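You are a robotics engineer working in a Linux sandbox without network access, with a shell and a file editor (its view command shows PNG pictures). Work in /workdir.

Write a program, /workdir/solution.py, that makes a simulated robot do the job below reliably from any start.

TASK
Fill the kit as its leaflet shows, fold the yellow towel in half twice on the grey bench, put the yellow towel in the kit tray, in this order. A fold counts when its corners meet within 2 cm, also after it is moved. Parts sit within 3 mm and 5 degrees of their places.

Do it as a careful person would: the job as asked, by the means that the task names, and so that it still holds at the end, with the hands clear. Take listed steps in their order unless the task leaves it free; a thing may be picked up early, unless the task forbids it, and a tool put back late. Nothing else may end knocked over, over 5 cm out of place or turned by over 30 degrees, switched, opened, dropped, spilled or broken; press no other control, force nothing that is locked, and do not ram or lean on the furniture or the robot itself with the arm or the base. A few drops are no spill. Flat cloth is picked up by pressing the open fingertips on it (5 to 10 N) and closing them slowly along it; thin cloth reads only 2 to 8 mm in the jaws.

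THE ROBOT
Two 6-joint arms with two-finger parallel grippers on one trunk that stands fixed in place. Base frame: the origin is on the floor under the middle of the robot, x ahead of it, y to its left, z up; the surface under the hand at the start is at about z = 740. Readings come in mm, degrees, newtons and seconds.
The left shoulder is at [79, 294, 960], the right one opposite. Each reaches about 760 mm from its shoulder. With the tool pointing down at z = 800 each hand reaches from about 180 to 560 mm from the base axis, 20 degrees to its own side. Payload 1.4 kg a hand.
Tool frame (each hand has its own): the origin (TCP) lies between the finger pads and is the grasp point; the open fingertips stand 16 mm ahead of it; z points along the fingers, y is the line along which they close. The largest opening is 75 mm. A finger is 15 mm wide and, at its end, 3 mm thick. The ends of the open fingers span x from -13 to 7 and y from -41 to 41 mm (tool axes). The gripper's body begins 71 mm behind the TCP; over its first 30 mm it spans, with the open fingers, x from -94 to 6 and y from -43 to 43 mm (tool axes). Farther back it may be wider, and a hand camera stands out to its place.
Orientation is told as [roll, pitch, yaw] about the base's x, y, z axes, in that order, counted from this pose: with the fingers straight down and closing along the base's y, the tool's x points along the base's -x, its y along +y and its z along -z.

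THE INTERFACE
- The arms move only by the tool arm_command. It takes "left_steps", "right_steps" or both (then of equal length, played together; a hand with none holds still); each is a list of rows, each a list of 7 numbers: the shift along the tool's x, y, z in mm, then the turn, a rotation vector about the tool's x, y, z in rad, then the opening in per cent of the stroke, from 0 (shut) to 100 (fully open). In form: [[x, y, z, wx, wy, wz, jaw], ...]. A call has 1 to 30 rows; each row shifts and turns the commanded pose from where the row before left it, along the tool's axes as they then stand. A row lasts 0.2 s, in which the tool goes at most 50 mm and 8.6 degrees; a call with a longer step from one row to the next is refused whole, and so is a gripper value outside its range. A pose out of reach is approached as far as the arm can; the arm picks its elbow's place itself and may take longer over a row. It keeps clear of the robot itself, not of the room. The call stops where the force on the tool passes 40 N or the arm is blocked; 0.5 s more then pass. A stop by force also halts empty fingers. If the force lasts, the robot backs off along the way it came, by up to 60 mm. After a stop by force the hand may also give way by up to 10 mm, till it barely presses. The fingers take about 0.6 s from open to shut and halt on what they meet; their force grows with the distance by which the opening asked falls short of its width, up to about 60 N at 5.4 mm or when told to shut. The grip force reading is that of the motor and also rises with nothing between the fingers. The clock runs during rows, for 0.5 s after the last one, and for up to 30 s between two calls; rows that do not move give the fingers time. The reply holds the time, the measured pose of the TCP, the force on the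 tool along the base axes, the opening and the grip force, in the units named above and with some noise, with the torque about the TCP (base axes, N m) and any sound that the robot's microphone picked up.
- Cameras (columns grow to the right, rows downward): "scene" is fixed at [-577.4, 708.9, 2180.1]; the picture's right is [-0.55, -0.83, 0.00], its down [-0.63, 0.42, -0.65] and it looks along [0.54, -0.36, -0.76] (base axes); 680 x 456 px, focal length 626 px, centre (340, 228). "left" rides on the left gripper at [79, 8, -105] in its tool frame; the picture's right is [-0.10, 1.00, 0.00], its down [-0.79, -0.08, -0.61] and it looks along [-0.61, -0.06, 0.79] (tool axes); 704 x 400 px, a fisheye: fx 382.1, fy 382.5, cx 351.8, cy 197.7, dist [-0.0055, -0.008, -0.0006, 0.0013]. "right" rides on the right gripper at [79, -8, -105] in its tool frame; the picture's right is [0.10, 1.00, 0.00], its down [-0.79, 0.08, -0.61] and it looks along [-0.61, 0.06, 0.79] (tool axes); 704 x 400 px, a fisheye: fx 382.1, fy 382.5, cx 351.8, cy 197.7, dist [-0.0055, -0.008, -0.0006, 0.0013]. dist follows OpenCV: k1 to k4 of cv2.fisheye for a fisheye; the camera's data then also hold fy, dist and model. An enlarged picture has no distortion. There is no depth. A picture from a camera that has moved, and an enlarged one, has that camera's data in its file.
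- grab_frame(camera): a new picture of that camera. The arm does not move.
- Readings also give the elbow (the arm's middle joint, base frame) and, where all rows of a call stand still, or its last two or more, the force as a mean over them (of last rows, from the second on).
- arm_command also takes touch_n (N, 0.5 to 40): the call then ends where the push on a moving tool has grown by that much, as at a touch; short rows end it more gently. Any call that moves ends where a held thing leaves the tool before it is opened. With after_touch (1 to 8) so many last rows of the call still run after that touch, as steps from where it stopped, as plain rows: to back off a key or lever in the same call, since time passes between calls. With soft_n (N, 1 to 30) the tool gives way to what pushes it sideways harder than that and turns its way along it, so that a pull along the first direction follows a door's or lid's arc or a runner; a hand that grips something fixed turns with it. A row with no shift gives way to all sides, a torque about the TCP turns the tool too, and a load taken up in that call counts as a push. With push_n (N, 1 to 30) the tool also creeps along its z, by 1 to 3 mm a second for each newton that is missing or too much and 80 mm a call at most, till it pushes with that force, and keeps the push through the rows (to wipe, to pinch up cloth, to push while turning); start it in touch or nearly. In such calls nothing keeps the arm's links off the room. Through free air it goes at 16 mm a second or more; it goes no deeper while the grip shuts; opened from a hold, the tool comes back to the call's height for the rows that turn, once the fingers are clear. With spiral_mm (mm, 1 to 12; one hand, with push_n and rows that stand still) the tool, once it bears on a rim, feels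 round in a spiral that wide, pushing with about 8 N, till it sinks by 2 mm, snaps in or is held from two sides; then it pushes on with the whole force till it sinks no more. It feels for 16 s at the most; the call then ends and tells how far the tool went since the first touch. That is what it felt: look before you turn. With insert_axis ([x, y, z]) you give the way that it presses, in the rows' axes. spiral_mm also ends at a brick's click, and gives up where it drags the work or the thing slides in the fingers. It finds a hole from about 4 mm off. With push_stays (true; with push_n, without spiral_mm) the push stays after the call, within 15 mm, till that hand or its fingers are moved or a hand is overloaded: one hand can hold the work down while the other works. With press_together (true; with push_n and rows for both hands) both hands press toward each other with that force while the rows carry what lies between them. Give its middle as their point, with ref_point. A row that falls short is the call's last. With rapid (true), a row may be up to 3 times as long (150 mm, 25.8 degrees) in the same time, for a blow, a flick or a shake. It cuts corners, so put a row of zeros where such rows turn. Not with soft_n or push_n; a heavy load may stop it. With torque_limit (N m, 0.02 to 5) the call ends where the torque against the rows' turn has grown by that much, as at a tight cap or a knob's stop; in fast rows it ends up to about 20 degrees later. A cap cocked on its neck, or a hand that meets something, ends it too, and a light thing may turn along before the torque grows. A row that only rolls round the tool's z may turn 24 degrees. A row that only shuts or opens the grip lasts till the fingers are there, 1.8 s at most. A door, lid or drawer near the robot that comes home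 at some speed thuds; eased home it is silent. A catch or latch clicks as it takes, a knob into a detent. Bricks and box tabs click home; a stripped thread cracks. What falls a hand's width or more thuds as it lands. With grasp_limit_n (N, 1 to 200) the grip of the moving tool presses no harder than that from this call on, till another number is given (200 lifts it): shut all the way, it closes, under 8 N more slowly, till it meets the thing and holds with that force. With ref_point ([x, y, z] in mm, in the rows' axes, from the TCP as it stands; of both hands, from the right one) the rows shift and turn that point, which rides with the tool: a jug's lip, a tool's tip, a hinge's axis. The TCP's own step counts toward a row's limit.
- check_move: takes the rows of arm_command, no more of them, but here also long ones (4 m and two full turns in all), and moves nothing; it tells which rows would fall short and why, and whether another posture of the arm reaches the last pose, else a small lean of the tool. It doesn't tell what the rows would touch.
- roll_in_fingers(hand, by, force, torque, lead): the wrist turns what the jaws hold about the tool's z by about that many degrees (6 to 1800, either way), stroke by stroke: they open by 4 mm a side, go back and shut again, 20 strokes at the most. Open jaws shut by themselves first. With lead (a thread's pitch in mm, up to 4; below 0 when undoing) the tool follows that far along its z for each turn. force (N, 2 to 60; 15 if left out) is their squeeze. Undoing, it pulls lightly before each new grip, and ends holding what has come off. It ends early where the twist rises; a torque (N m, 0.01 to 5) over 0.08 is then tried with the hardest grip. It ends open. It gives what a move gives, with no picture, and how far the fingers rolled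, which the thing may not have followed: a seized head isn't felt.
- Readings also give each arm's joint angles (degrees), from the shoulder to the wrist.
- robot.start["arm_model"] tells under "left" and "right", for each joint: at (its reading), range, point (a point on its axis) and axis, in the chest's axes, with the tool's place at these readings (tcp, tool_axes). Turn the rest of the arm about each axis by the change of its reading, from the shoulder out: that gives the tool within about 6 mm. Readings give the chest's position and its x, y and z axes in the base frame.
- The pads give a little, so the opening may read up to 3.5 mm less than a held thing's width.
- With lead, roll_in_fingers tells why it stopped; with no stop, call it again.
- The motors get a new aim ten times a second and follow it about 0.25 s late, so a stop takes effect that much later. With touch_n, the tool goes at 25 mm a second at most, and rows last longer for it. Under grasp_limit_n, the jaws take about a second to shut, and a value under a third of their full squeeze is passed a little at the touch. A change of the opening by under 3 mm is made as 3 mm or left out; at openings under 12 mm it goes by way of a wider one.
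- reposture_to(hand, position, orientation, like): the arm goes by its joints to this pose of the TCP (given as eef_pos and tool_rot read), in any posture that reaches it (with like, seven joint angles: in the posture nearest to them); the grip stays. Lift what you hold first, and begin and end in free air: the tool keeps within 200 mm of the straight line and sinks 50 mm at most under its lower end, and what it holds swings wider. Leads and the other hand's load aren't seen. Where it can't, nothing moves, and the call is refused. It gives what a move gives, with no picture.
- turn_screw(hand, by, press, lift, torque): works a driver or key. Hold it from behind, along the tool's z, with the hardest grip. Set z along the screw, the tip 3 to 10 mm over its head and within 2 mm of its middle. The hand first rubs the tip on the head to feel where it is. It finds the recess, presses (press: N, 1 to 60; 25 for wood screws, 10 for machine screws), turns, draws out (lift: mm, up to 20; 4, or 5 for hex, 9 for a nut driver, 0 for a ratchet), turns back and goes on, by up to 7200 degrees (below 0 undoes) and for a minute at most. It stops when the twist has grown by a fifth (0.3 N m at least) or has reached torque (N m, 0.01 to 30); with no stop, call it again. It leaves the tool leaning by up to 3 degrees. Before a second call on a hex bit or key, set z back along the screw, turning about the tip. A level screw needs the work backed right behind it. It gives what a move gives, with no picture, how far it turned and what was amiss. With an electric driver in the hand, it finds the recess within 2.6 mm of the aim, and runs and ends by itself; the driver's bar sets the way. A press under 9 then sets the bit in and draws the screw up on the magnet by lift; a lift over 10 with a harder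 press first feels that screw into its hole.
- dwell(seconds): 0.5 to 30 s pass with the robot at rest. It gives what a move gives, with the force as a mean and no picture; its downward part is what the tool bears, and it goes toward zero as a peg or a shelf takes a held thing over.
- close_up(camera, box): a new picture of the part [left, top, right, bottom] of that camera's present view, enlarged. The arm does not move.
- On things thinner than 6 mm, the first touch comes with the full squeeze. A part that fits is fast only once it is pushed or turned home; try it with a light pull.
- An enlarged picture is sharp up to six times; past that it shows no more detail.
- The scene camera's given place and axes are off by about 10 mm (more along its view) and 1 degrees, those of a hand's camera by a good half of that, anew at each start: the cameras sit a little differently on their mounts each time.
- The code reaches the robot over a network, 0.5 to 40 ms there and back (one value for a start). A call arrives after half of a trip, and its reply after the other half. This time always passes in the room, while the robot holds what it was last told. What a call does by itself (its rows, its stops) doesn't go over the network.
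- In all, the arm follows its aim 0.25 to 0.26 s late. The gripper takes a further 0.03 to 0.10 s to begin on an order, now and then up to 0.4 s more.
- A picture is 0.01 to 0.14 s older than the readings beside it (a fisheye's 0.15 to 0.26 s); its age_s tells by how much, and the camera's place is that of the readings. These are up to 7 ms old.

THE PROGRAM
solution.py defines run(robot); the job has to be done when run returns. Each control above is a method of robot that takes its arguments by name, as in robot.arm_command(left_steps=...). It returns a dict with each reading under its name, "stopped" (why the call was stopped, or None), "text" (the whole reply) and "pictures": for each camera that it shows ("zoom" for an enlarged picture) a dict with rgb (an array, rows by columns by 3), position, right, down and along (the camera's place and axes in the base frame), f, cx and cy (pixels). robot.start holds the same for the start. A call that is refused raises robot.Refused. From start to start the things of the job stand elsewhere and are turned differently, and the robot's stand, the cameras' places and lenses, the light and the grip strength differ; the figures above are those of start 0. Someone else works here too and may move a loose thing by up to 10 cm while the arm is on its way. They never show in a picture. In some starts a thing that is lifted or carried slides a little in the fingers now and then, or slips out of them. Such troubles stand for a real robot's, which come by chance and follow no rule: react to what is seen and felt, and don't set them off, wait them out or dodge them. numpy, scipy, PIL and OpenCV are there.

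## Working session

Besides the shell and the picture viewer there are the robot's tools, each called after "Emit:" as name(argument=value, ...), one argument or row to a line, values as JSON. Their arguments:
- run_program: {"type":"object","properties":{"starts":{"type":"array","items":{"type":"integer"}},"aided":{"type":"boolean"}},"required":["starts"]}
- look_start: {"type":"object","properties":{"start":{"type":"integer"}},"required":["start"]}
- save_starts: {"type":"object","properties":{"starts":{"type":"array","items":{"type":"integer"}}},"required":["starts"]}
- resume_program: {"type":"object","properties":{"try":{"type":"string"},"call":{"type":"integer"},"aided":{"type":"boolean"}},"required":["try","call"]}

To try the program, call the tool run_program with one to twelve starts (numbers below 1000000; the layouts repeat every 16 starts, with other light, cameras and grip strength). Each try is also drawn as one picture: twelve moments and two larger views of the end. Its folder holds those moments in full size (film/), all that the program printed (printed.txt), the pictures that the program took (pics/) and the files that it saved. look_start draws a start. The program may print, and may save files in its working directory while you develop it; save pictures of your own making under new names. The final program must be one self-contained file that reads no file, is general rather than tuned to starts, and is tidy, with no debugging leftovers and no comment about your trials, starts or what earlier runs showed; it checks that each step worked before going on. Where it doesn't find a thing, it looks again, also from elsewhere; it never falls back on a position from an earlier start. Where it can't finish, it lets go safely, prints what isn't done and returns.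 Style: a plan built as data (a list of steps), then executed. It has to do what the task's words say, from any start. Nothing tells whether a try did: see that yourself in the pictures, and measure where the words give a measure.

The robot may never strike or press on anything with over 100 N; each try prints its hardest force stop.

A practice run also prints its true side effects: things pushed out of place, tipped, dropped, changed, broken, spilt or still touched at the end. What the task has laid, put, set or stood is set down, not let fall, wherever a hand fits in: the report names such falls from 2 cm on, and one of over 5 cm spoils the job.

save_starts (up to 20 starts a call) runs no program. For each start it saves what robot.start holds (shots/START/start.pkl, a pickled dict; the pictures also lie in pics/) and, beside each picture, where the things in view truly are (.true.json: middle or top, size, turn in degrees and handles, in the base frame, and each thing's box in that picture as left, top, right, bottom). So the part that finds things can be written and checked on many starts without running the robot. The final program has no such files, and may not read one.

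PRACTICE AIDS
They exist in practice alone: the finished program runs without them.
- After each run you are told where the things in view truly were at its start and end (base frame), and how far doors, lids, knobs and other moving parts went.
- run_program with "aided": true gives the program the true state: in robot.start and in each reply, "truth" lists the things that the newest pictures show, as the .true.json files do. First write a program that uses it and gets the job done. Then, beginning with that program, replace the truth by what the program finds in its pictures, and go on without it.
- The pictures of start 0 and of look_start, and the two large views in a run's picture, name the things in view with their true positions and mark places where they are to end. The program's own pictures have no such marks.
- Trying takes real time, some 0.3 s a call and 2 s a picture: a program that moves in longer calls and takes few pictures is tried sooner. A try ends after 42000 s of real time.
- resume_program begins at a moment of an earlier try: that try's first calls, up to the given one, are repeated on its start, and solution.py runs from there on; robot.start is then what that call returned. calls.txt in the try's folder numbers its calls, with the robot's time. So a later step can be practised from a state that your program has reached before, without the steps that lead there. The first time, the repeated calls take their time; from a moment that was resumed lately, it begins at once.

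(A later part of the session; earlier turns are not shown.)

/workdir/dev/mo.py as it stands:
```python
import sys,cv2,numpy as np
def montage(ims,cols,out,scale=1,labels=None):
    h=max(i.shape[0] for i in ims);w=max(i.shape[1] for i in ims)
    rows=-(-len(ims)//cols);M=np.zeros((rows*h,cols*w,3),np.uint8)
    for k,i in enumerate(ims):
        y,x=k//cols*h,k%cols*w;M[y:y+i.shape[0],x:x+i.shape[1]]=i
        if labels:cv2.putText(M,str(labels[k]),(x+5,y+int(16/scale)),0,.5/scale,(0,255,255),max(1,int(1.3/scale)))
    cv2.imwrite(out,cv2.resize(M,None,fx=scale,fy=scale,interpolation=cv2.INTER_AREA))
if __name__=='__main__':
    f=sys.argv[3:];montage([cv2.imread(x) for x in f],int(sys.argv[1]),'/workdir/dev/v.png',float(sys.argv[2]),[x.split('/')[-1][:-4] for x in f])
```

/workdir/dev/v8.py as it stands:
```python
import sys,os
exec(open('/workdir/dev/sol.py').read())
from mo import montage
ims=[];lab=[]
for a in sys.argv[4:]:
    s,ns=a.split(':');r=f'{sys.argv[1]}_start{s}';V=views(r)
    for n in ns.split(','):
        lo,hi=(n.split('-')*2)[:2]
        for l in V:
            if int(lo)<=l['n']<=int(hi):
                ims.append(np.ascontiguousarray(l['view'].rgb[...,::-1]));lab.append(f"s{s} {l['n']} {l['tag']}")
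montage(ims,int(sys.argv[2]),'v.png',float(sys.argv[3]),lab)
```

```bash
cd /workdir; for s in 66 82; do cut -c1-200 runs/168_start$s/out.txt | head -70; done
```

```text
21: found 300 30 230 243, 0.96 [247.4 -381.5 740.] 44.23
21: drag [0. 257.1] [26.1 -111. 27.9] ['r', 0, -4, 0] 8.14
56: cal left [1. 1.4 1.4 1. 0.5 0.6 0.9 0.8 0.6 1.]
84: cal right [1.6 1.5 1.1 0.6 1.3 1.3 1.7 2.1 0.9 1.]
112: CP next 4 find_leaflet t 307.1 251
117: ['jar', 1, 0.68, 'jar', -129, 0.46, 'jar', 110, 0.36, 'stamp', 3, 0.65, 'stamp', -128, 0.37, 'stamp', 93, 0.31, 'stamp', -78, 0.31]
118: CP next 5 read_leaflet t 318.0 259
125: CP next 6 find_parts t 335.4 271
125: plan seats ['r', -20, 0, 0]
127: take jar 110 [-11. -171.8] False [0, 1, 0, 0, 0, 0], 0.09, 0.0
133: plan seats ['r', -130, 0, 0]
136: take jar 1 [-34.8 -249.1] True [0, 0, 0, 0, 0, 0], 0.59, 0.68
143:  hold [-2 0 0 0 0 0] 0.53 0.75 tray 206, 0.98
145:  hold [0 0 0 0 0 0] 0.54 0.69 tray 208, 0.96
150:  down 1 [-0.7 0.1 2.8] [-1.1 -0.4 -0.3] [3.0, 0.2]
155:  seated 230, 0.98 0.7 0.3 0.80, 39, 0.00
155: plan seats ['r', 0, 0, 0]
157: take jar 110 [45.5 -114.2] True [0, 0, 0, 0, 0, 0], 0.59, 0.67
162:  hold [-1 0 -2 0 0 0] 0.53 0.69 tray 189, 0.9
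164:  hold [0 0 0 0 0 0] 0.56 0.68 tray 180, 0.9
168:  down 1 [-0.4 -0.3 1.7] [-0.4 -0.5 -1.9] [1.3, 0.9]
173:  seated 174, 0.93 1.0 0.5 0.77, 40, 0.01
173: plan seats ['r', 0, 0, 0]
175: take jar -129 [219.8 -189.7] True [0, 0, 0, 0, 0, 0], 0.59, 0.68
180:  hold [0 0 0 0 0 0] 0.56 0.7 tray 154, 0.95
182:  hold [0 0 0 0 0 0] 0.58 0.7 tray 149, 0.97
187:  down 1 [-0.5 -0.7 2.7] [-0.4 0.3 -1.4] [2.3, 0.9]
192:  seated 130, 0.99 1.2 0.5 0.82, 39, 0.00
193: CP next 7 fill_pockets t 442.7 378
193: plan seats ['r', 36, 0, 0]
195: take stamp -128 [69.6 -192.1] True [2, 0, -2, 0, 0, 0], 0.66, 0.74
200:  hold [0 0 0 0 0 0] 0.65 0.82 tray 215, 0.99
202:  hold [1 0 2 0 -3 0] 0.62 0.88 tray 204, 0.97
211:  down 3 [-0.8 -1.1 9.8] [-2.3 -0.5 9.7] [1.8 -0.9 2.4] [1.7 -0.8 -2.1] [1.9, 1.7]
216:  seated 194, 0.99 1.0 0.2 0.86, 40, 0.24
216: plan seats ['r', -145, 0, 0]
219: take stamp 3 [54.5 -257.2] True [0, 0, -2, 0, 0, 0], 0.68, 0.79
227:  hold [-1 0 0 0 0 0] 0.62 0.68 tray 148, 0.99
229:  hold [0 0 0 0 0 0] 0.64 0.76 tray 120, 0.98
234:  down 1 [0.3 -0.7 2.5] [0.1 -0.9 -0.3] [2.5, 0.6]
239:  seated 150, 1.0 1.8 0.3 0.86, 29, 0.25
239: plan seats ['r', 48, 0, 0]
241: take stamp -78 [132.6 -160.2] True [0, 0, 0, 0, 0, 0], 0.72, 0.89
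247:  hold [1 0 2 0 0 0] 0.6 0.88 tray 94, 0.98
249:  hold [0 0 0 0 0 0] 0.65 0.96 tray 72, 0.97
254:  down 1 [-0.7 -0.9 3.7] [-0.3 -0.7 -0.6] [2.3, 1.0]
259:  seated 93, 1.0 0.4 0.3 0.86, 40, 0.25
259: plan seats ['r', -145, 0, 0]
264: take stamp 93 [80.4 -359.2] True [0, 0, 0, 0, 0, 0], 0.64, 0.8
271:  hold [-2 0 0 0 0 0] 0.61 0.75 tray 95, 0.9
273:  hold [0 0 0 0 0 0] 0.67 0.91 tray 78, 0.93
277:  down 1 [-0.5 0.5 3.4] [-0.4 0.8 1.5] [2.4, 0.8]
282:  seated 111, 0.97 0.4 0.6 0.91, 40, 0.22
283: CP next 8 fill_pockets t 601.7 539
286:  seated 186, 1.0 1.2 0.7 0.82, 40, 0.00
286:  seated 186, 1.0 1.1 0.7 0.82, 40, 0.00
286:  seated 186, 1.0 0.3 0.7 0.82, 40, 0.00
286:  seated 186, 1.0 0.5 0.6 0.87, 35, 0.15
286:  seated 186, 1.0 0.5 0.5 0.87, 39, 0.09
286:  seated 186, 1.0 0.2 0.4 0.89, 40, 0.11
286:  seated 186, 1.0 0.7 0.5 0.89, 40, 0.14
286: kit 0
287: CP next 9 check_kit t 609.9 546
290: refind right [2. 255.3 0.4] 0.31
290: drag [0. -354.5] [6.1 -111. 27.9] ['r', 0, -4, 0] 10.0
305: refind right [2.9 -356.4 3.8] -0.04
306: CP next 10 make_room t 651.9 597
306: real time 597
21: found 300 30 230 242, 0.98 [249.3 -380.4 740.] 44.04
21: drag [0. 251.4] [26.1 -111. 27.9] ['r', 0, -4, 0] 8.42
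56: cal left [0.8 0.8 1.2 0.8 1.2 0.6 1.4 1.2 1.1 1.2]
81: cal right [1.7 0.9 1.7 1. 1. 0.9 1.4 1.4 1.2 1.4]
85: CP next 4 find_leaflet t 238.7 199
89: ['jar', 2, 0.68, 'jar', -130, 0.43, 'jar', 109, 0.36, 'stamp', 4, 0.65, 'stamp', -129, 0.34, 'stamp', 91, 0.31, 'stamp', -72, 0.28]
90: CP next 5 read_leaflet t 244.3 204
100: CP next 6 find_parts t 261.7 219
100: plan seats ['r', -50, 0, 0]
102: take jar 109 [-5.9 -170.6] True [0, 0, 0, 0, 0, 0], 0.56, 0.68
107:  hold [-3 0 0 0 0 0] 0.52 0.71 tray 208, 0.92
109:  hold [0 0 0 0 0 0] 0.53 0.69 tray 206, 0.93
113:  down 1 [-0.8 0. 1.8] [-1.2 -0.1 -1.5] [2.1, 1.0]
118:  seated 187, 0.94 1.5 0.1 0.77, 40, 0.00
118: plan seats ['r', -10, 0, 0]
120: take jar 2 [-33.4 -247.8] True [0, 0, 0, 0, 0, 0], 0.59, 0.62
125:  hold [-1 0 -4 0 0 0] 0.52 0.69 tray 193, 0.96
127:  hold [0 0 0 0 0 0] 0.58 0.73 tray 193, 0.95
135:  down 3 [-1.6 -1.5 10.1] [-3.1 -0.1 10.9] [1.3 -1. 2.] [1.2 -0.3 -1.1] [0.8, 1.6]
140:  seated 174, 0.93 0.3 0.2 0.83, 40, 0.00
140: plan seats ['r', -60, 0, 0]
142: take jar -130 [223.4 -189.7] True [0, 0, 0, 0, 0, 0], 0.57, 0.64
147:  hold [-1 -1 0 0 0 0] 0.55 0.7 tray 159, 0.96
149:  hold [0 0 0 0 0 0] 0.59 0.75 tray 155, 0.97
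154:  down 1 [-0.6 0.8 3.5] [-0.3 0.8 -1.8] [2.4, 0.7]
159:  seated 138, 0.99 0.5 0.1 0.81, 40, 0.00
160: CP next 7 fill_pockets t 344.4 301
160: plan seats ['r', 35, 0, 0]
162: take stamp -129 [71. -191.9] True [1, 0, 0, 0, 0, 0], 0.68, 0.71
167:  hold [0 0 -4 0 -3 0] 0.63 0.83 tray 215, 1.0
169:  hold [1 0 -2 0 0 0] 0.64 0.83 tray 203, 0.99
178:  down 3 [-0.3 0.9 10.8] [-3.3 -0. 10.7] [2.2 -0.1 1.9] [1.6 -0.7 -1.] [1.4, 0.8]
183:  seated 193, 0.99 1.0 0.3 0.85, 40, 0.23
183: plan seats ['r', -145, 0, 0]
186: take stamp 4 [54.9 -254.1] True [0, 0, 0, 0, 0, 0], 0.7, 0.81
189: STOP stopped in row 3 right hand: the held thing left the tool; the commanded pose is now the measured one
190: plan seats ['r', 34, 0, 0]
193: take stamp 4 [53.6 -256.5] False [-14, -10, -14, 0, 0, 0], 0.1, 0.0
199: fallen [75.1 -326.3 20.] 0.68 [72.1, -319.2, 19.], [0.3, -1. , 0.]
199: plan seats ['r', 47, 0, 0]
202: take stamp -72 [134.7 -161.6] True [0, 0, 0, 0, 0, 0], 0.72, 0.91
206: STOP stopped in row 18 right hand: the held thing left the tool; the commanded pose is now the measured one
222: fallen [2.2 108.4 20.] 0.52 [10.5, 112.2, 14.], [-0.2, -1. , 0.]
222: plan seats ['r', -59, 0, 0]
224: take stamp 91 [83.2 -358.4] True [1, 0, -2, 0, 0, 0], 0.64, 0.84
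230:  hold [1 -1 0 0 0 0] 0.6 0.75 tray 133, 0.99
232:  hold [0 0 0 0 0 0] 0.68 0.79 tray 124, 0.98
239:  down 2 [-0.4 -1.1 12.7] [2.2 -0.3 2.] [1.9 0.2 0.6] [0.3, 1.1]
244:  seated 125, 1.0 1.0 0.4 0.87, 40, 0.20
244: plan resting_places ['r', 80, 46, 0]
246: take stamp -72 [14. 131.9] False [-14, -11, -14, 0, 0, 0], 0.28, 0.32
271: fallen [3.6 109.8 20.] 0.55 [9.8, 114.9, 14.], [-0.1, -1. , 0.]
271: plan resting_places ['r', 84, 46, 0]
273: take stamp -72 [11.9 134.8] False [-13, -10, -14, 0, 0, 0], 0.27, 0.3
280: fallen [3.3 107.3 20.] 0.53 [9.2, 107.8, 19.], [-0., -1., 0.]
280: plan resting_places ['r', 88, 50, 0]
282: take stamp -72 [9.9 127.8] False [7, 6, 12, 0, 0, 0], 0.28, 0.45
307: fallen [2.2 108.4 20.] 0.49 [4.6, 119.7, 14.], [-1., 0., 0.]
307: plan resting_places ['r', 4, 46, 0]
309: take stamp -72 [24.6 119.7] False [-10, -12, -14, 0, 0, 0], 0.25, 0.3
333: fallen [2.6 108.4 20.] 0.52 [3.8, 106.2, 14.], [1. , -0.2, 0.]
333: plan resting_places ['r', -20, -38, 0]
336: take stamp -72 [-15.7 110.4] False [-4, 3, 10, 0, 0, 0], 0.36, 0.34
366: fallen [2.5 106.1 20.] 0.54 [6.1, 110.4, 14.], [-0.3, -1. , 0.]
366: plan resting_places ['r', 72, 46, 0]
367: REACH ["right hand n: row 22 row 22: the arm would meet the robot's body; short by 4.0 mm and 4.0 degrees"]
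367: RESYNC 41.44, 16.42
368: REACH ["right hand n: row 2 row 2: the arm would meet the robot's body; short by 5.0 mm and 6.0 degrees"]
368: RESYNC 41.42, 16.49
369: REACH ["right hand n: row 7 row 7: the arm would meet the robot's body; short by 25.0 mm and 0.0 degrees"]
```

```bash
cd /workdir; cat src/d_parts.py src/f_kit.py
```

```text
# ---------------------------------------------------------------- finding the parts

LABEL_TINT = 0.14 * toward(40)
# Half width and height of the lines that run round a part, from its foot to its top.
RINGS = {"jar": [(15.3, 0), (16, 26.5), (17, 32), (17, 40)], "stamp": [(13, 0), (14, 12), (14, 40)]}


@dataclass(eq=False)
class Part:
    """A jar or a stamp. Its frame stands in the middle of its foot; a fallen one shows no motif."""

    kind: str
    tint: np.ndarray
    frame: np.ndarray
    motif: np.ndarray = None

    @property
    def place(self):
        return self.frame[:2, 3]

    @property
    def middle(self):
        return apply(self.frame, PART_HEIGHT / 2 * UP)

    @property
    def fallen(self):
        return self.motif is None

    def unlikeness(self, other):
        """Degrees between the hues of two parts; far more for parts of different kinds."""
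        return abs(wrapped(heading(self.tint) - heading(other.tint))) + 360 * (self.kind != other.kind)

    def motif_fits(self, model):
        """How well this part's motif matches the model's, turned by none, one, two or three quarters."""
        mine, theirs = (cv2.GaussianBlur(part.motif, (0, 0), 1.2) for part in (self, model))
        return np.array([cv2.matchTemplate(np.rot90(mine, -k).copy(), theirs[5:-5, 5:-5], cv2.TM_CCOEFF_NORMED).max()
                         for k in range(4)]) * (self.kind == "stamp")

    def turned_like(self, model):
        """This part with its frame turned so that its motif lies in it as the model's does."""
        quarters = int(np.argmax(self.motif_fits(model)))
        return Part(self.kind, self.tint, self.frame @ pose([0, 0, 0], yawed(90 * quarters)),
                    np.rot90(self.motif, -quarters))


def chroma(colours):
    """Where colours lie on the colour wheel: hue as the direction, saturation as the length."""
    return colours @ toward(np.array([0, 120, 240])) / (colours.max(-1, keepdims=True) + 0.08)


def balanced(work, view):
    """The picture in units of the bench's own grey."""
    points = grid(*BENCH, 8)
    colours, seen = view.colours(raised(points))
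    seen &= (abs(points[..., 1] - work.tray[1, 3]) > TRAY_HALF[1] + 20) & (points[..., 0] < 220)
    seen &= colours[..., 2] > 0.4 * colours[..., 0]
    colours = colours[seen] if seen.sum() > 50 else view.rgb.reshape(-1, 3)
    blueness = (colours[:, 2] + 1.0) / (colours[:, 0] + 1.0)
    greyest = colours[(blueness >= np.percentile(blueness, 40)) & (blueness <= np.percentile(blueness, 80))]
    return (cv2.GaussianBlur(view.rgb, (0, 0), 0.6) / np.median(greyest, 0)).astype(np.float32)


def top_outline(kind, count=40):
    shape, normals = section(kind, count)
    return np.c_[raised(HALF_WIDTH[kind] * shape, PART_HEIGHT), raised(normals)]


def outline_scores(plan, kind, yaw):
    """How well the outline of a part's top fits at each cell of a plan with 1 mm cells."""
    outline = top_outline(kind, 20).reshape(-1, 2, 3) @ yawed(yaw).T
    total, edges = 0, {}
    for (x, y, _), normal in outline:
        direction = round(float(heading(normal))) % 180
        if direction not in edges:
            c, s = toward(direction).tolist()
            step = np.sqrt(abs(c * c * plan[0] + 2 * c * s * plan[1] + s * s * plan[2]))
            edges[direction] = step / (step + 0.05)
        total = total + np.roll(edges[direction], (-round(x), -round(y)), (0, 1))
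    return total / len(outline)


def describe(kind, frame, colours_at):
    """A part with the tint and the motif of its top; `colours_at` gives the colours of points."""
    points = raised(grid([-12, -12], [12, 12], 0.5), PART_HEIGHT)
    top = colours_at(apply(frame, points))
    tints = chroma(top)[length(points[..., :2]) < 12]
    return Part(kind, np.average(tints, 0, length(tints) ** 3 + 1e-9), frame, top.min(-1))


def parts_in(work, view, area, foot=0.0):
    """The upright parts in that area, with their feet at that height, whose tops the picture shows."""
    image = balanced(work, view)
    logarithm = np.log(image + 0.25)
    places = raised(grid(*area, 1.0), foot)
    pixels = view.project(places + PART_HEIGHT * UP)
    along_x, along_y = np.gradient(cv2.GaussianBlur(sample(logarithm, pixels), (0, 0), 0.7), axis=(0, 1))
    plain = cv2.erode(sample(view.clear, pixels), np.ones((3, 3)))
    plan = [plain * np.sum(a * b, -1) for a, b in ((along_x, along_x), (along_x, along_y), (along_y, along_y))]
    colourful = length(cv2.blur(chroma(sample(image, pixels)), (21, 21)))
    found = []
    for kind, yaws, least in (("jar", [0], 0.17), ("stamp", range(0, 90, 6), 0.08)):
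        scores = np.array([outline_scores(plan, kind, yaw) for yaw in yaws])
        best = scores.max(0) * (colourful > least)
        peaks = np.argwhere((best > 0.5) & (best == ndimage.maximum_filter(best, 7)))
        for row, column in sorted(peaks.tolist(), key=lambda cell: -best[tuple(cell)])[:50]:
            guess = pose(places[row, column], yawed(yaws[np.argmax(scores[:, row, column])]))
            close = 0.8 + 0.6 * view.focal[0] / length(view.eye - guess[:3, 3] - PART_HEIGHT * UP)
            frame, fitting, _ = fit_edges(view, 100 * logarithm, guess, lambda eye: top_outline(kind),
                                          (3, 2), [3, 3, 0, 0, 0, 5 * (kind == "stamp")], close)
            part = describe(kind, frame, lambda points: sample(image, view.project(points)))
            rough = np.std((part.motif - cv2.GaussianBlur(part.motif, (0, 0), 4))[5:-5, 5:-5])
            part.dbg = (best[row, column], fitting, round(float(rough), 3))
            if fitting >= 28 and (rough < 0.03 if kind == "jar" else rough > 0.04 and part.motif.max() > 0.5):
                found.append((best[row, column] + fitting / 100, part))
    parts = []
    for _, part in sorted(found, key=lambda entry: -entry[0]):
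        if all(length(part.place - other.place) > 26 for other in parts):
            parts.append(part)
    return parts


def body_points(kind, frame, margin=0.0):
    """Points round a part's foot and top."""
    shape = section("jar", 12)[0] if kind == "jar" else toward(np.arange(45, 360, 90)) * np.sqrt(2)
    return apply(frame, np.vstack([raised(shape * (HALF_WIDTH[kind] + margin), z) for z in (0, PART_HEIGHT)]))


def part_edges(kind, eye):
    """A part's edges as seen from `eye`: rows of a point, its outward side and the edge's direction."""
    shape, normals = section(kind, 40)
    facing = np.sum((eye[:2] - HALF_WIDTH[kind] * shape) * normals, 1) > 0
    edges = []
    for half, z in RINGS[kind]:
        whole = z == np.clip(eye[2], 0, PART_HEIGHT)
        edges.append(np.c_[raised(half * shape, z), raised(normals), raised(left_of(normals))][facing | whole])
    if kind == "jar":
        spread = np.degrees(np.arccos(min(1, 16 / length(eye[:2]))))
        corners, heights = 16 * toward(heading(eye) + np.array([-spread, spread])), np.linspace(3, 24, 7)
    else:
        corners, heights = 14 * np.array([[1, 1], [1, -1], [-1, -1], [-1, 1]]), np.linspace(14, 38, 8)
        corners = corners[(np.sign(corners) * eye[:2] > 14).any(1)]
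    edges += [np.r_[corner, z, unit(corner), 0, UP] for corner in corners for z in heights]
    return np.vstack(edges)


def contrasts(view, blur=1.0):
    return 100 * np.log(cv2.GaussianBlur(np.float32(view.rgb), (0, 0), blur) + 12)


def edge_scores(view, image, kind, frames, width=1.5):
    """For poses of a part that are turned much alike: how sharp its edges are, and how plain beyond them."""
    middle = frames[len(frames) // 2]
    edges = part_edges(kind, apply(inverse(middle), view.eye))
    pixels, across = view.project(apply_each(frames, edges[:, :3])), edge_normals(view, middle, edges)[1]
    beyond = sample(image, pixels + width * across)
    steps, ripples = length(beyond - sample(image, pixels - width * across)), length(np.diff(beyond, axis=1))
    return np.mean(steps / (steps + 15), 1) - 0.5 * np.mean(ripples / (ripples + 30), 1)


def fit_part(view, pivot, kind, frame, spans):
    """The part's pose by this picture, or None; `spans` limit the search along and about the pivot's axes."""
    image, place = contrasts(view), inverse(pivot) @ frame
    slides = np.array(list(itertools.product(*(range(-span, span + 1, step)
                                               for span, step in zip(spans, (1, 1, 2, 3, 3, 3))))))
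    trials = pivot @ pose(slides[:, :3], turn(np.radians(slides[:, 3:])))
    change = length(slides * [1, 1, 1, 0.6, 0.6, 0.6])
    scores = edge_scores(view, image, kind, trials @ place) - 0.08 * change / (change + 6)
    edges = part_edges(kind, apply(inverse(trials[np.argmax(scores)] @ place), view.eye))
    edges = np.c_[apply(place, edges[:, :3]), edges[:, 3:6] @ place[:3, :3].T, edges[:, 6:] @ place[:3, :3].T]
    whole = copy.copy(view)
    whole.clear = np.ones_like(view.clear)
    best, _, share = fit_edges(whole, image, trials[np.argmax(scores)], lambda eye: edges, (4, 3, 2),
                               np.array(spans) / 12 + [1, 1, 0.5, 0.3, 0.3, 0.3], 1.0)
    view.dbg = (slides[np.argmax(scores)], round(float(scores.max()), 2), round(share, 2))
    VIEWS[-1].update(fit=best @ place, kind=kind, guess=frame)
    return best @ place if share > 0.5 and scores.max() > 0.42 else None


def order_for(work, part):
    """The leaflet's part that this one is, or None."""
    order = min(work.orders, key=lambda order: part.unlikeness(order) - 100 * part.motif_fits(order).max())
    return order if part.unlikeness(order) < 55 else None


def notice_parts(work, view, area):
    """Note the loose parts that the picture shows in that area; returns their orders."""
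    noticed = []
    for part in parts_in(work, view, np.clip(area, *BENCH)):
        top = apply(part.frame, PART_HEIGHT * UP)
        order = order_for(work, part)
        if (order is not None and order not in [*noticed, *work.filled] and unit(view.eye - top)[2] > 0.5
                and work.leaflet_room(top) > 10 and work.tray_room(part.middle) > 8
                and edge_scores(view, contrasts(view), part.kind, part.frame[None])[0] > 0.55):
            work.parts[order] = part.turned_like(order)
            noticed.append(order)
    return noticed


def known_frames(work, but):
    """Where all parts but one are, loose or in their pockets."""
    frames = {order: part.frame for order, part in work.parts.items()}
    frames.update({order: work.tray @ order.frame for order in work.filled})
    return {order: frame for order, frame in frames.items() if order is not but}


def tinted_spots(work, view, order):
    """Places where the picture shows the order's colour on something other than a known part."""
    tints = chroma(balanced(work, view))
    paint = unit(order.tint - LABEL_TINT * (order.kind == "stamp"))
    tinted = np.uint8(view.clear * (tints @ paint > np.maximum(0.93 * length(tints), 0.22)))
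    for other, frame in known_frames(work, order).items():
        outline = view.project(body_points(other.kind, frame, 4))
        cv2.fillConvexPoly(tinted, cv2.convexHull(np.clip(outline, -9000, 9000).astype(np.int32)), 0)
    _, _, stats, middles = cv2.connectedComponentsWithStats(cv2.morphologyEx(tinted, cv2.MORPH_OPEN, np.ones((4, 4))))
    spots = view.onto(middles, 20)
    areas = stats[:, cv2.CC_STAT_AREA] * (length(spots - view.eye) / view.focal[0]) ** 2
    likely = ((areas > 200) & (areas < 3000) & (work.leaflet_room(spots) > 5)
              & (np.clip(spots[:, :2], *BENCH) == spots[:, :2]).all(1))
    return spots[likely][np.argsort(-areas[likely])]


def fallen_part(view, order, spot):
    """The part at that spot, however it lies, or None; level poses count as more likely than tilted ones."""
    kind, coarse, fine = order.kind, contrasts(view, 2.0), contrasts(view)
    half = HALF_WIDTH[kind]
    matches = []
    for tilt, yaw in itertools.product((90, 0, 180, 70, 110, 45, 20), range(0, 360, 10)):
        if tilt % 180 or yaw < (90 if kind == "stamp" else 1):
            heights = np.array([0, TRAY_FLOOR, FOAM_TOP]) + (half if tilt == 90 else PART_HEIGHT / 2)
            middles = [view.onto(view.project(spot), z) + raised(grid([-14, -14], [14, 14], 2)) for z in heights]
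            axes = Rotation.from_euler("ZY", [yaw, tilt], degrees=True).as_matrix()
            frames = pose(np.reshape(middles, (-1, 3)), axes) @ pose(-PART_HEIGHT / 2 * UP)
            doubt = 0.12 * bool(tilt % 90) + 0.06 * (tilt % 180 == 0)
            scores = edge_scores(view, coarse, kind, frames, 3.0)
            matches.append((scores.max() - doubt, doubt, frames[np.argmax(scores)]))
    nudges = np.array([twist([x, y, 0, 0, 0, yaw]) for x, y, yaw in
                       itertools.product(np.linspace(-2, 2, 7), np.linspace(-2, 2, 7), range(-6, 7, 2))])
    best, least = None, 0.48
    for _, doubt, frame in sorted(matches, key=lambda match: -match[0])[:20]:
        pivot = pose(apply(frame, PART_HEIGHT / 2 * UP))
        frames = pivot @ nudges @ inverse(pivot) @ frame
        scores = edge_scores(view, fine, kind, frames) - doubt
        if scores.max() > least:
            best, least = Part(kind, order.tint, frames[np.argmax(scores)]), scores.max()
    log('fallen', spot, least, None if best is None else (best.middle, best.frame[:3, 2]))
    return best


def find_fallen(work, order, view):
    """Take a close look at each patch of the order's colour, till one of them proves to be the part."""
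    for spot in tinted_spots(work, view, order)[:3]:
        work.face(work.right, spot + raised(grid([-30, -30], [30, 30], 60)).reshape(-1, 3), border=50, within=330)
        work.tag = 'fallen'
        near = work.look(work.right)
        if order in notice_parts(work, near, spot[:2] + [[-60], [60]]):
            return True
        spots = [other for other in tinted_spots(work, near, order) if length(other - spot) < 40]
        part = fallen_part(near, order, spots[0]) if spots else None
        if part is not None:
            work.parts[order] = part
            return True
    return False


def find_parts(work, orders=None):
    """Look for the parts beside the tray, then all over the bench, till all of them are seen."""
    missing = [order for order in orders or work.orders if order not in work.filled]
    beside, everywhere = np.array([BENCH[0] + 30, [290, -140]]), BENCH + [[30, 30], [-130, -500]]
    for area, within in ((beside, 420), (everywhere, 450), (beside, 330), (everywhere, 350)):
        points = raised(grid(*area, 35), PART_HEIGHT).reshape(-1, 3)
        points = points[work.leaflet_room(points) > 20]
        for view in work.survey(work.right, points, 6, border=40, within=within, steepness=0.65):
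            noticed = notice_parts(work, view, area + [[-50], [50]])
            missing = [order for order in missing if order not in noticed]
            if orders or within != 420:
                missing = [order for order in missing if not find_fallen(work, order, view)]
            if not missing:
                return
    raise Failure(f"{len(missing)} of the kit's parts could not be found")


# ---------------------------------------------------------------- filling the kit

GRIP_HEIGHT, PAD_AHEAD, CARRY_HEIGHT = 36.0, 8.0, 54.0
JAW_SPARE = 18.0
# A part that lies on its side is gripped this far above its axis, to keep the slanting fingers off the bench.
LYING_LIFT = 5.0


def hand_points(arm, opening):
    """The hand's outline, with further points all along the fingers."""
    shares = np.array([0.1, 0.2, 0.35, 0.5, 0.75])[:, None, None]
    fingers = [hull[:4] + shares * (hull[4:] - hull[:4]) for hull in gripper_hulls(opening, 84)[:2]]
    return np.vstack([arm.outline(opening), *fingers[0], *fingers[1]])


def parts_room(work, points, but):
    """Distance of points from all parts but one."""
    room = np.full(points.shape[:-1], 500.0)
    for order, frame in known_frames(work, but).items():
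        x, y, z = np.moveaxis(apply(inverse(frame), points), -1, 0)
        across = [np.hypot(x, y)] if order.kind == "jar" else [abs(x), abs(y)]
        along = np.maximum(z - PART_HEIGHT, -z)
        room = np.minimum(room, outside(*np.subtract(across, HALF_WIDTH[order.kind]), along))
    return room


def hand_merit(work, order, tools, opening):
    """How freely the hand can come down to each pose and rise again; negative where it cannot."""
    arm = work.right
    above = shifted(tools, CARRY_HEIGHT * UP)
    merit = np.min([arm.slack(tools) - 1.5, arm.slack(above) - 1.5,
                    arm.body_room(tools) - 6, arm.body_room(above) - 6], 0)
    shape = hand_points(arm, opening)
    points, margin = apply_each(tools[merit > 0], shape), np.where(shape[:, 2] > -10, 0, 6)
    rooms = [points[..., 2] - margin - 1, work.leaflet_room(points) - 6, parts_room(work, points, order) - 3,
             work.tray_room(points) - margin + 1]
    merit[merit > 0] = np.minimum(merit[merit > 0], np.min(rooms, (0, 2), initial=8))
    return merit


def grip_pose(yaw, lean, roll=0.0):
    """The hand's pose in the frame of the part that it grips."""
    return pose((GRIP_HEIGHT - PAD_AHEAD) * UP, hand_axes(yaw, lean, roll)) @ pose([0, 0, -PAD_AHEAD])


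def grips(work, order, askew, spare):
    """Ways to take a part: the hand's poses, how the part then sits in it, and their merits."""
    part = work.parts[order]
    yaws = np.arange(0, 360, 10) if order.kind == "jar" else np.add.outer(np.arange(0, 360, 90), askew)
    leans = np.arange(-180, 180, 4) if part.fallen else np.arange(-24, 57, 4)
    yaw, lean, roll = (axis.ravel() for axis in np.meshgrid(yaws, leans, np.arange(-12, 13, 4)))
    higher = pose(part.frame[2, :3] * [LYING_LIFT, LYING_LIFT, (2 * GRIP_HEIGHT - PART_HEIGHT) * (part.frame[2, 2] < -0.5)])
    tools = part.frame @ higher @ grip_pose(yaw, lean, roll)
    slew = wrapped(yaw, 90) * (order.kind == "stamp")
    holds = inverse(higher @ grip_pose(yaw - slew, lean))
    merit = hand_merit(work, order, tools, 2 * HALF_WIDTH[order.kind] + spare)
    fit = merit > 0
    return tools[fit], holds[fit], (merit - 0.1 * abs(lean) - 0.5 * abs(roll) - 0.3 * abs(slew))[fit]


def seats(work, order):
    """The poses in which a part may sit in its pocket."""
    yaws = np.arange(0, 360, 15) if order.kind == "jar" else np.zeros(1)
    return work.tray @ order.frame @ pose([0, 0, 0], turn(np.radians(yaws)[:, None] * UP))


def resting_places(work, order):
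    """Free places on the bench, within easy reach, where a part can be stood and taken anew."""
    arm = work.right
    points = raised(grid(*BENCH + [[50, 50], [0, -700]], 20), 15).reshape(-1, 3)
    room = np.min([parts_room(work, points, order), work.tray_room(points), work.leaflet_room(points)], 0)
    ease = np.minimum(room, 70) - 0.3 * abs(length(points[:, :2] - arm.shoulder[:2]) - 370)
    chosen = raised(points[room > 40][np.argsort(-ease[room > 40])[:12]])
    return np.array([pose(place, yawed(yaw)) for place in chosen for yaw in range(0, 360, 30)]).reshape(-1, 4, 4)


def lying_places(work, order):
    """Poses in which a part that cannot be stood up in one go can be laid, so that it can be from there."""
    lying = resting_places(work, order) @ twist([-PART_HEIGHT / 2, 0, HALF_WIDTH[order.kind], 0, 90, 0])
    ease = np.min([hand_merit(work, order, lying @ twist([-LYING_LIFT, 0, 0, slew, 0, 0]) @ grip_pose(0, 52), STROKE / 2)
                   for slew in (-20, 20)], 0)
    return np.array([place @ pose([0, 0, 0], yawed(yaw)) for place in lying[ease > 0] for yaw in range(0, 360, 90)]).reshape(-1, 4, 4)


def best_goal(work, order, hold, goals):
    """The one among these poses of a part that is easiest to reach with the part so held, or None."""
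    tools = goals @ inverse(hold)
    merit = hand_merit(work, order, tools, 2 * HALF_WIDTH[order.kind] + 8)
    effort = abs(work.right.angles_for(tools)[:, 5]) + abs(heading(goals[:, :3, 0])) / 100
    ease = np.where(merit > 0, merit - effort, -np.inf)
    return goals[np.argmax(ease)] if (merit > 0).any() else None


def plan_transfer(work, order, destination, spare):
    """The best grip, hold and goal that take a part to one of the poses that `destination` gives."""
    if work.parts[order].fallen and destination is seats:
        return None
    tools, holds, merits = grips(work, order, [0] if destination is seats else np.arange(-40, 41, 10), spare)
    goals = destination(work, order)
    lowest = apply_each(goals[:4, None] @ inverse(holds), work.right.outline(STROKE / 2))[..., 2].min(-1)
    usable = np.flatnonzero((lowest > 3).any(0))
    for k in usable[np.argsort(-merits[usable])][:150]:
        goal = best_goal(work, order, holds[k], goals)
        if goal is not None:
            return tools[k], holds[k], goal
    return None


def holding(arm, order):
    return arm.width > 2 * HALF_WIDTH[order.kind] - 6


def seen_hold(view, tool, kind, hold):
    """How the part sits in the hand by this picture; it may have slid or swung in the fingers."""
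    frame = fit_part(view, tool, kind, tool @ hold, (9, 1, 14, 0, 21, 0))
    return hold if frame is None else inverse(tool) @ frame


def drawn_back(tool, share=1.0):
    """The pose from which the hand goes in for this grip."""
    return shifted(tool @ pose([0, 0, -24 * share]), 18 * share * UP)


def aim(work, order, tool):
    """Look at the part from just above; returns the corrected grip, or None if the part is elsewhere."""
    arm, expected = work.right, work.parts[order]
    work.tag = 'hover'
    view = work.look(arm)
    noticed = not expected.fallen and order in notice_parts(work, view, expected.place + [[-130], [130]])
    distance, angle = gap(expected.frame, work.parts[order].frame)
    if distance > 8 or angle > 10:
        log('moved', distance, angle)
        return None
    frame = fit_part(view, arm.tool, order.kind, work.parts[order].frame, (14, 12, 14, 0, 0, 0))
    log('take', order.kind, round(heading(order.tint)), expected.place, noticed, view.dbg)
    if frame is None and not noticed:
        find_parts(work, [order])
        return None
    return shifted(tool, (work.parts[order].frame if frame is None else frame)[:3, 3] - expected.frame[:3, 3])


def take(work, order, tool, spare):
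    """Grip the part and lift it; returns whether it is in the hand."""
    arm = work.right
    arm.jaw = 2 * HALF_WIDTH[order.kind] + spare
    work.swing(arm, drawn_back(tool), GRIP_HEIGHT + CARRY_HEIGHT)
    tool = aim(work, order, tool)
    if tool is None:
        return False
    work.move({arm: [drawn_back(tool, 0.65), shifted(tool, 1.5 * UP)]}, step=10, rest=1)
    work.settle({arm: tool}, 3, 2)
    work.set_jaws({arm: 0}, grasp_limit_n=40)
    work.move({arm: [shifted(tool, CARRY_HEIGHT * UP)]}, step=18)
    if holding(arm, order):
        del work.parts[order]
    return holding(arm, order)


def tray_near(work, view):
    """The tray's pose as this picture shows it, if it is still where it was."""
    return track_tray(view, work.tray, (12, 8, 5, 3, 2, 2), work.taken, (10, 10, 3, 1, 1, 3))


def line_up(work, order, hold, seat):
    """Bring the held part just over its pocket; returns how it is held and where the seat is."""
    arm, tray = work.right, work.tray
    for clearance in (22, 18):
        view = work.look(arm)
        VIEWS[-1].update(hold=hold, kind=order.kind)
        hold = seen_hold(view, arm.tool, order.kind, hold)
        d = view.dbg
        view.hide(body_points(order.kind, arm.tool @ hold, 2), 2)
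        tray = tray_near(work, view)
        log('  hold', *d, 'tray', view.dbg)
        if tray is None or not holding(arm, order):
            return hold, None
        work.tray = levelled(tray)
        work.move({arm: [shifted(tray @ seat @ inverse(hold), clearance * UP)]}, step=12, rest=1)
    return hold, tray @ seat


def sink(work, hold, seat):
    """Lower the part into its pocket; if it lands on the foam, try again a little to each side."""
    arm, goal = work.right, seat @ inverse(hold)
    depth = FOAM_TOP - TRAY_FLOOR

    def offset():
        return (inverse(seat) @ arm.tool @ hold)[:3, 3]

    o = []
    for aside in [np.zeros(2), *2.2 * toward(heading(goal[:3, 0]) + np.array([0, 180, 90, 270]))]:
        above = shifted(goal, raised(aside, depth + 4))
        work.move({arm: [above]}, step=4, rest=1)
        work.settle({arm: above}, 1.8, 2)
        work.move({arm: [shifted(arm.aim, raised(0.4 * (above - arm.tool)[:2, 3], -depth - 1))]}, step=4, rest=1)
        o.append(offset())
        if offset()[2] < depth - 4:
            work.move({arm: [shifted(arm.aim, -5 * UP)]}, step=3, rest=1)
        if offset()[2] < 3:
            log('  down', len(o), *o, offset(), SETTLE[-2:])
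            return True
    log('  stuck', *o)
    return False


def is_seated(work, view, order):
    """Whether the picture shows the part down in its pocket, the right way round."""
    tray = tray_near(work, view)
    seat = (work.tray if tray is None else tray) @ order.frame
    for part in parts_in(work, view, seat[:2, 3] + [[-40], [40]], seat[2, 3]):
        distance, angle = gap(seat, part.turned_like(order).frame)
        log('  seated', view.dbg, round(distance, 1), round(angle, 1), part.dbg)
        if order_for(work, part) is order and distance < 2.5 and (order.kind == "jar" or angle < 4):
            return True
    return False


def insert(work, order, hold, seat):
    """Put the held part into its pocket, and take it up again as long as it does not sit well."""
    arm, width = work.right, 2 * HALF_WIDTH[order.kind]
    seat = inverse(work.tray) @ seat
    for _ in range(3):
        above = shifted(work.tray @ seat @ inverse(hold), (CARRY_HEIGHT - TRAY_FLOOR) * UP)
        if not (work.swing(arm, above, GRIP_HEIGHT + CARRY_HEIGHT) and holding(arm, order)):
            break
        work.tag = 'held'
        hold, place = line_up(work, order, hold, seat)
        if place is None:
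            refind_tray(work)
        elif sink(work, hold, place):
            goal = arm.tool
            work.move({arm: [goal]})
            work.set_jaws({arm: width + 8})
            work.move({arm: [shifted(goal, 25 * UP)]}, step=9)
            arm.jaw = width + JAW_SPARE
            work.move({arm: [shifted(goal, 55 * UP)]}, rest=2)
            work.filled.add(order)
            work.tag = 'done'
            if is_seated(work, work.look(arm), order):
                return
            work.filled.remove(order)
            work.move({arm: [shifted(goal, 4 * UP)]}, step=12, rest=1)
            work.set_jaws({arm: 0})
    set_down(work, order, hold, best_goal(work, order, hold, resting_places(work, order)))


def set_down(work, order, hold, place):
    """Stand the held part on the bench, and see where it is."""
    arm = work.right
    if holding(arm, order):
        if place is None:
            raise Failure(f"there is no room to set the {order.kind} down")
        work.swing(arm, shifted(place @ inverse(hold), 22 * UP), GRIP_HEIGHT + CARRY_HEIGHT)
        goal = place @ inverse(seen_hold(work.look(arm), arm.tool, order.kind, hold))
        work.move({arm: [shifted(goal, 8 * UP), shifted(goal, -UP)]}, step=5, rest=1)
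        work.set_jaws({arm: 2 * HALF_WIDTH[order.kind] + JAW_SPARE})
        work.move({arm: [shifted(goal, 45 * UP)]}, step=15, rest=2)
        work.tag = 'rest'
        if order in notice_parts(work, work.look(arm), place[:2, 3] + [[-80], [80]]):
            return
    find_parts(work, [order])


def fill_pockets(work, kind):
    """Put all parts of this kind into their pockets, the nearest first."""
    for _ in range(25):
        pending = [order for order in work.parts if order.kind == kind]
        if not pending:
            return
        pending.sort(key=lambda order: length(work.parts[order].place - work.right.shoulder[:2]))
        for destination, spare, order in itertools.product((seats, resting_places, lying_places),
                                                           (JAW_SPARE, JAW_SPARE / 2), pending):
            transfer = plan_transfer(work, order, destination, spare)
            if transfer:
                break
        else:
            raise Failure(f"no {kind} that is left can be reached")
        tool, hold, goal = transfer
        log('plan', destination.__name__, told({work.right: tool}))
        if take(work, order, tool, spare):
            (insert if destination is seats else set_down)(work, order, hold, goal)
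    raise Failure(f"not every {kind} went into its pocket")


def check_kit(work):
    """See that every part sits in its pocket; those that do not count as loose again."""
    doubtful = list(work.orders)
    for within in (400, 330, 290):
        tops = apply(work.tray, raised([order.place for order in doubtful], TRAY_FLOOR + PART_HEIGHT))
        marks = np.vstack([foam_marks(work)[::4], (tops[:, None] + raised(25 * section("jar", 4)[0])).reshape(-1, 3)])
        work.face(work.right, marks, border=30, within=within, steepness=0.8)
        work.tag = 'kit'
        view = work.look(work.right)
        doubtful = [order for order in doubtful if not is_seated(work, view, order)]
        log('kit', len(doubtful))
        if not doubtful:
            return
    work.filled -= set(doubtful)
    raise Failure(f"{len(doubtful)} of the kit's parts are not in their pockets")
```

```bash
cd /workdir && grep -v "REACH\|RESYNC" runs/168_start82/out.txt | awk -F: '$1>366' | cut -c1-110 | head -50; grep -c . runs/168_start82/out.txt; grep "FAIL" runs/168_start82/out.txt; grep -l "fallen" runs/*/out.txt | tr '\n' ' '; sed -n '/^def guarded/,/^def /p' dev/dbg.py; grep -n "def call\|Rig.call" -A8 dev/dbg.py | head -30
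```

```text
370: take stamp -72 [12.2 129.4] False [-14, -3, 12, 0, 0, 0], 0.2, 0.47
382: fallen [3. 105.9 20.] 0.52 [1.8, 105.5, 14.], [1. , -0.3, 0.]
382: plan resting_places ['r', -16, -38, 0]
384: take stamp -72 [-17.4 111.1] False [-6, 6, 12, 0, 0, 0], 0.35, 0.39
409: fallen [0.2 109.6 20.] 0.57 [5.3, 113.8, 14.], [-0.2, -1. , 0.]
409: plan resting_places ['r', 80, 46, 0]
411: take stamp -72 [8.8 133.5] False [-13, -8, -14, 0, 0, 0], 0.3, 0.37
435: fallen [4.9 113.4 20.] 0.50 [3.9, 111.9, 14.], [-0.9, 0.3, 0.]
435: plan lying_places ['r', -20, 38, 10]
437: take stamp -72 [22.7 105.1] False [-1, -1, 0, 0, 0, 0], 0.3, 0.24
461: fallen [4.2 110.3 20.] 0.53 [3.5, 106.8, 14.], [1. , -0.2, 0.]
461: plan resting_places ['r', -16, -38, 0]
463: take stamp -72 [-16. 111.] False [3, 1, 2, 0, 0, 0], 0.36, 0.43
484: fallen [2.4 109.6 20.] 0.56 [2.1, 109. , 14.], [0.9, -0.3, 0.]
484: plan resting_places ['r', -20, -38, 0]
486: take stamp -72 [-16.7 115.9] False [-7, 4, 12, 0, 0, 0], 0.4, 0.38
507: fallen [3.2 108.4 20.] 0.53 [4.2, 112. , 14.], [0.9, -0.4, 0.]
507: plan resting_places ['r', -26, -38, 0]
509: take stamp -72 [-14.3 119.5] False [-8, -9, 14, 0, 0, 0], 0.33, 0.39
524: fallen [3.1 112.8 20.] 0.53 [2.7, 109.8, 14.], [1. , -0.3, 0.]
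524: plan resting_places ['r', -16, -38, 0]
526: take stamp -72 [-16.5 115.3] False [0, -3, 2, 0, 0, 0], 0.33, 0.5
553: fallen [4. 112.4 20.] 0.51 [4. , 109.7, 14.], [-0.9, 0.4, 0.]
553: plan lying_places ['r', 154, -21, -10]
555: take stamp -72 [22.5 102.2] False [-1, 0, 0, 0, 0, 0], 0.32, 0.45
580: fallen [4.7 111.4 20.] 0.53 [-1.3, 113.8, 14.], [0., 1., 0.]
580: plan lying_places ['r', 90, -22, 0]
582: take stamp -72 [-1.3 93.8] False [0, -3, 2, 0, 0, 0], 0.33, 0.46
604: fallen [2.3 108.5 20.] 0.54 [1.8, 107.7, 14.], [0.9, -0.3, 0.]
604: plan resting_places ['r', -24, -38, 0]
606: take stamp -72 [-17. 114.5] False [-7, 6, 14, 0, 0, 0], 0.38, 0.36
632: fallen [2.5 107.4 20.] 0.53 [2.8, 109.2, 14.], [0.9, -0.4, 0.]
632: plan resting_places ['r', -34, -38, 0]
634: take stamp -72 [-15.8 116.7] False [-5, 4, 12, 0, 0, 0], 0.33, 0.39
658: fallen [3.3 109.6 20.] 0.48 None
665: fallen [2.2 108.2 20.] 0.54 [10.3, 112.9, 14.], [-0.2, -1. , 0.]
665: plan resting_places ['r', 80, 46, 0]
667: take stamp -72 [13.8 132.6] False [-14, -10, -12, 0, 0, 0], 0.3, 0.32
692: fallen [4.2 110.8 20.] 0.53 [2.8, 111.1, 14.], [-0.9, 0.3, 0.]
692: plan lying_places ['r', -20, 26, 10]
694: take stamp -72 [21.6 104.2] False [-2, 2, -4, 0, 0, 0], 0.29, 0.32
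718: fallen [4.1 109.7 20.] 0.54 [3.5, 119.6, 19.], [-1., -0., 0.]
718: plan resting_places ['r', 2, 50, 0]
720: take stamp -72 [23.5 120.3] False [-3, -11, -14, 0, 0, 0], 0.23, 0.33
746: fallen [1.8 109.6 20.] 0.55 [9. , 113.3, 14.], [-0.1, -1. , 0.]
746: FAIL put the stamps in their pockets not every stamp went into its pocket
747: CP next 5 fill_pockets t 1614.9 1364
772: fallen [73.4 -323.7 20.] 0.66 [70.7, -319.2, 14.], [0.3, -1. , 0.]
775: fallen [0.8 106.4 20.] 0.58 [8.5, 113. , 19.], [-0.1, -1. , 0.]
776: CP next 6 find_parts t 1678.7 1425
205
746: FAIL put the stamps in their pockets not every stamp went into its pocket
1524: FAIL put the stamps in their pockets not every stamp went into its pocket
runs/040_start14/out.txt runs/044_start12/out.txt runs/045_start7/out.txt runs/047_start7/out.txt runs/049_start14/out.txt runs/119_start3/out.txt runs/132_start13/out.txt runs/132_start7/out.txt runs/133_start10/out.txt runs/133_start13/out.txt runs/133_start3/out.txt runs/134_start3/out.txt runs/136_start3/out.txt runs/137_start7/out.txt runs/138_start13/out.txt runs/146_start11/out.txt runs/146_start13/out.txt runs/147_start13/out.txt runs/149_start10/out.txt runs/149_start3/out.txt runs/158_start10/out.txt runs/158_start3/out.txt runs/159_start3/out.txt runs/165_start37/out.txt runs/165_start38/out.txt runs/165_start40/out.txt runs/165_start46/out.txt runs/167_start67/out.txt runs/167_start71/out.txt runs/168_start82/out.txt def guarded(f):
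    def run(robot):
        try:f(robot)
        except Failure as e:log('FAILURE',e)
        except Exception:open('out.txt','a').write(traceback.format_exc()[-900:])
        finally:save_views();log('real time',round(time.time()-_T0))
    return run

import os,hashlib
def startup(robot):
9:_call=Rig.call;Rig.n=0;SETTLE=[];Rig.truth={};VIEWS=[]
10-def _dcall(self,control,**k):
11-    r=_call(self,control,**k);Rig.n+=1;self.last=r
12-    for t in r.get('truth') or []:
13-        if 'centre' in t:Rig.truth[t['name']]=t
14-    if r.get('stopped') and 'touch' not in str(r['stopped']):log('STOP',r['stopped'])
15-    if 'out of reach' in r.get('text',''):log('REACH',[l[:11]+l[56:190] for l in r['text'].split('\n') if 'out of reach' in l],*([[np.degrees(a.angles_for(a.aim)).round() for a in self.arms],arms_apart(*[(a,a.aim[None]) for a in self.arms])] if 'other arm' in r['text'] else []))
16-    return r
17:Rig.call=_dcall
18-_look=Rig.look
19-def _dlook(self,arm,at=None):
20-    v=_look(self,arm,at);d=dict(v.__dict__);d['clear']=(v.clear>0);VIEWS.append(dict(view=d,n=Rig.n,hand=arm.hand,tool=arm.tool,width=arm.width,truth=dict(Rig.truth),T0=getattr(Rig,'T0',None),tag=getattr(self,'tag','')));return v
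21-Rig.look=_dlook
22-def save_state(w,f='state.pkl'):
23-    pickle.dump(dict(arms=[(a.rough_stand,a.errors) for a in w.arms],truth=Rig.truth,extra={k:v for k,v in w.__dict__.items() if k in('tray','leaflet','bench')}),open(f,'wb'))
24-def save_views():
25-    for v in VIEWS:
```

```bash
cd /workdir/dev && python3 v8.py 168 3 .8 82:206-222,246,271
```

```text
(no output)
```

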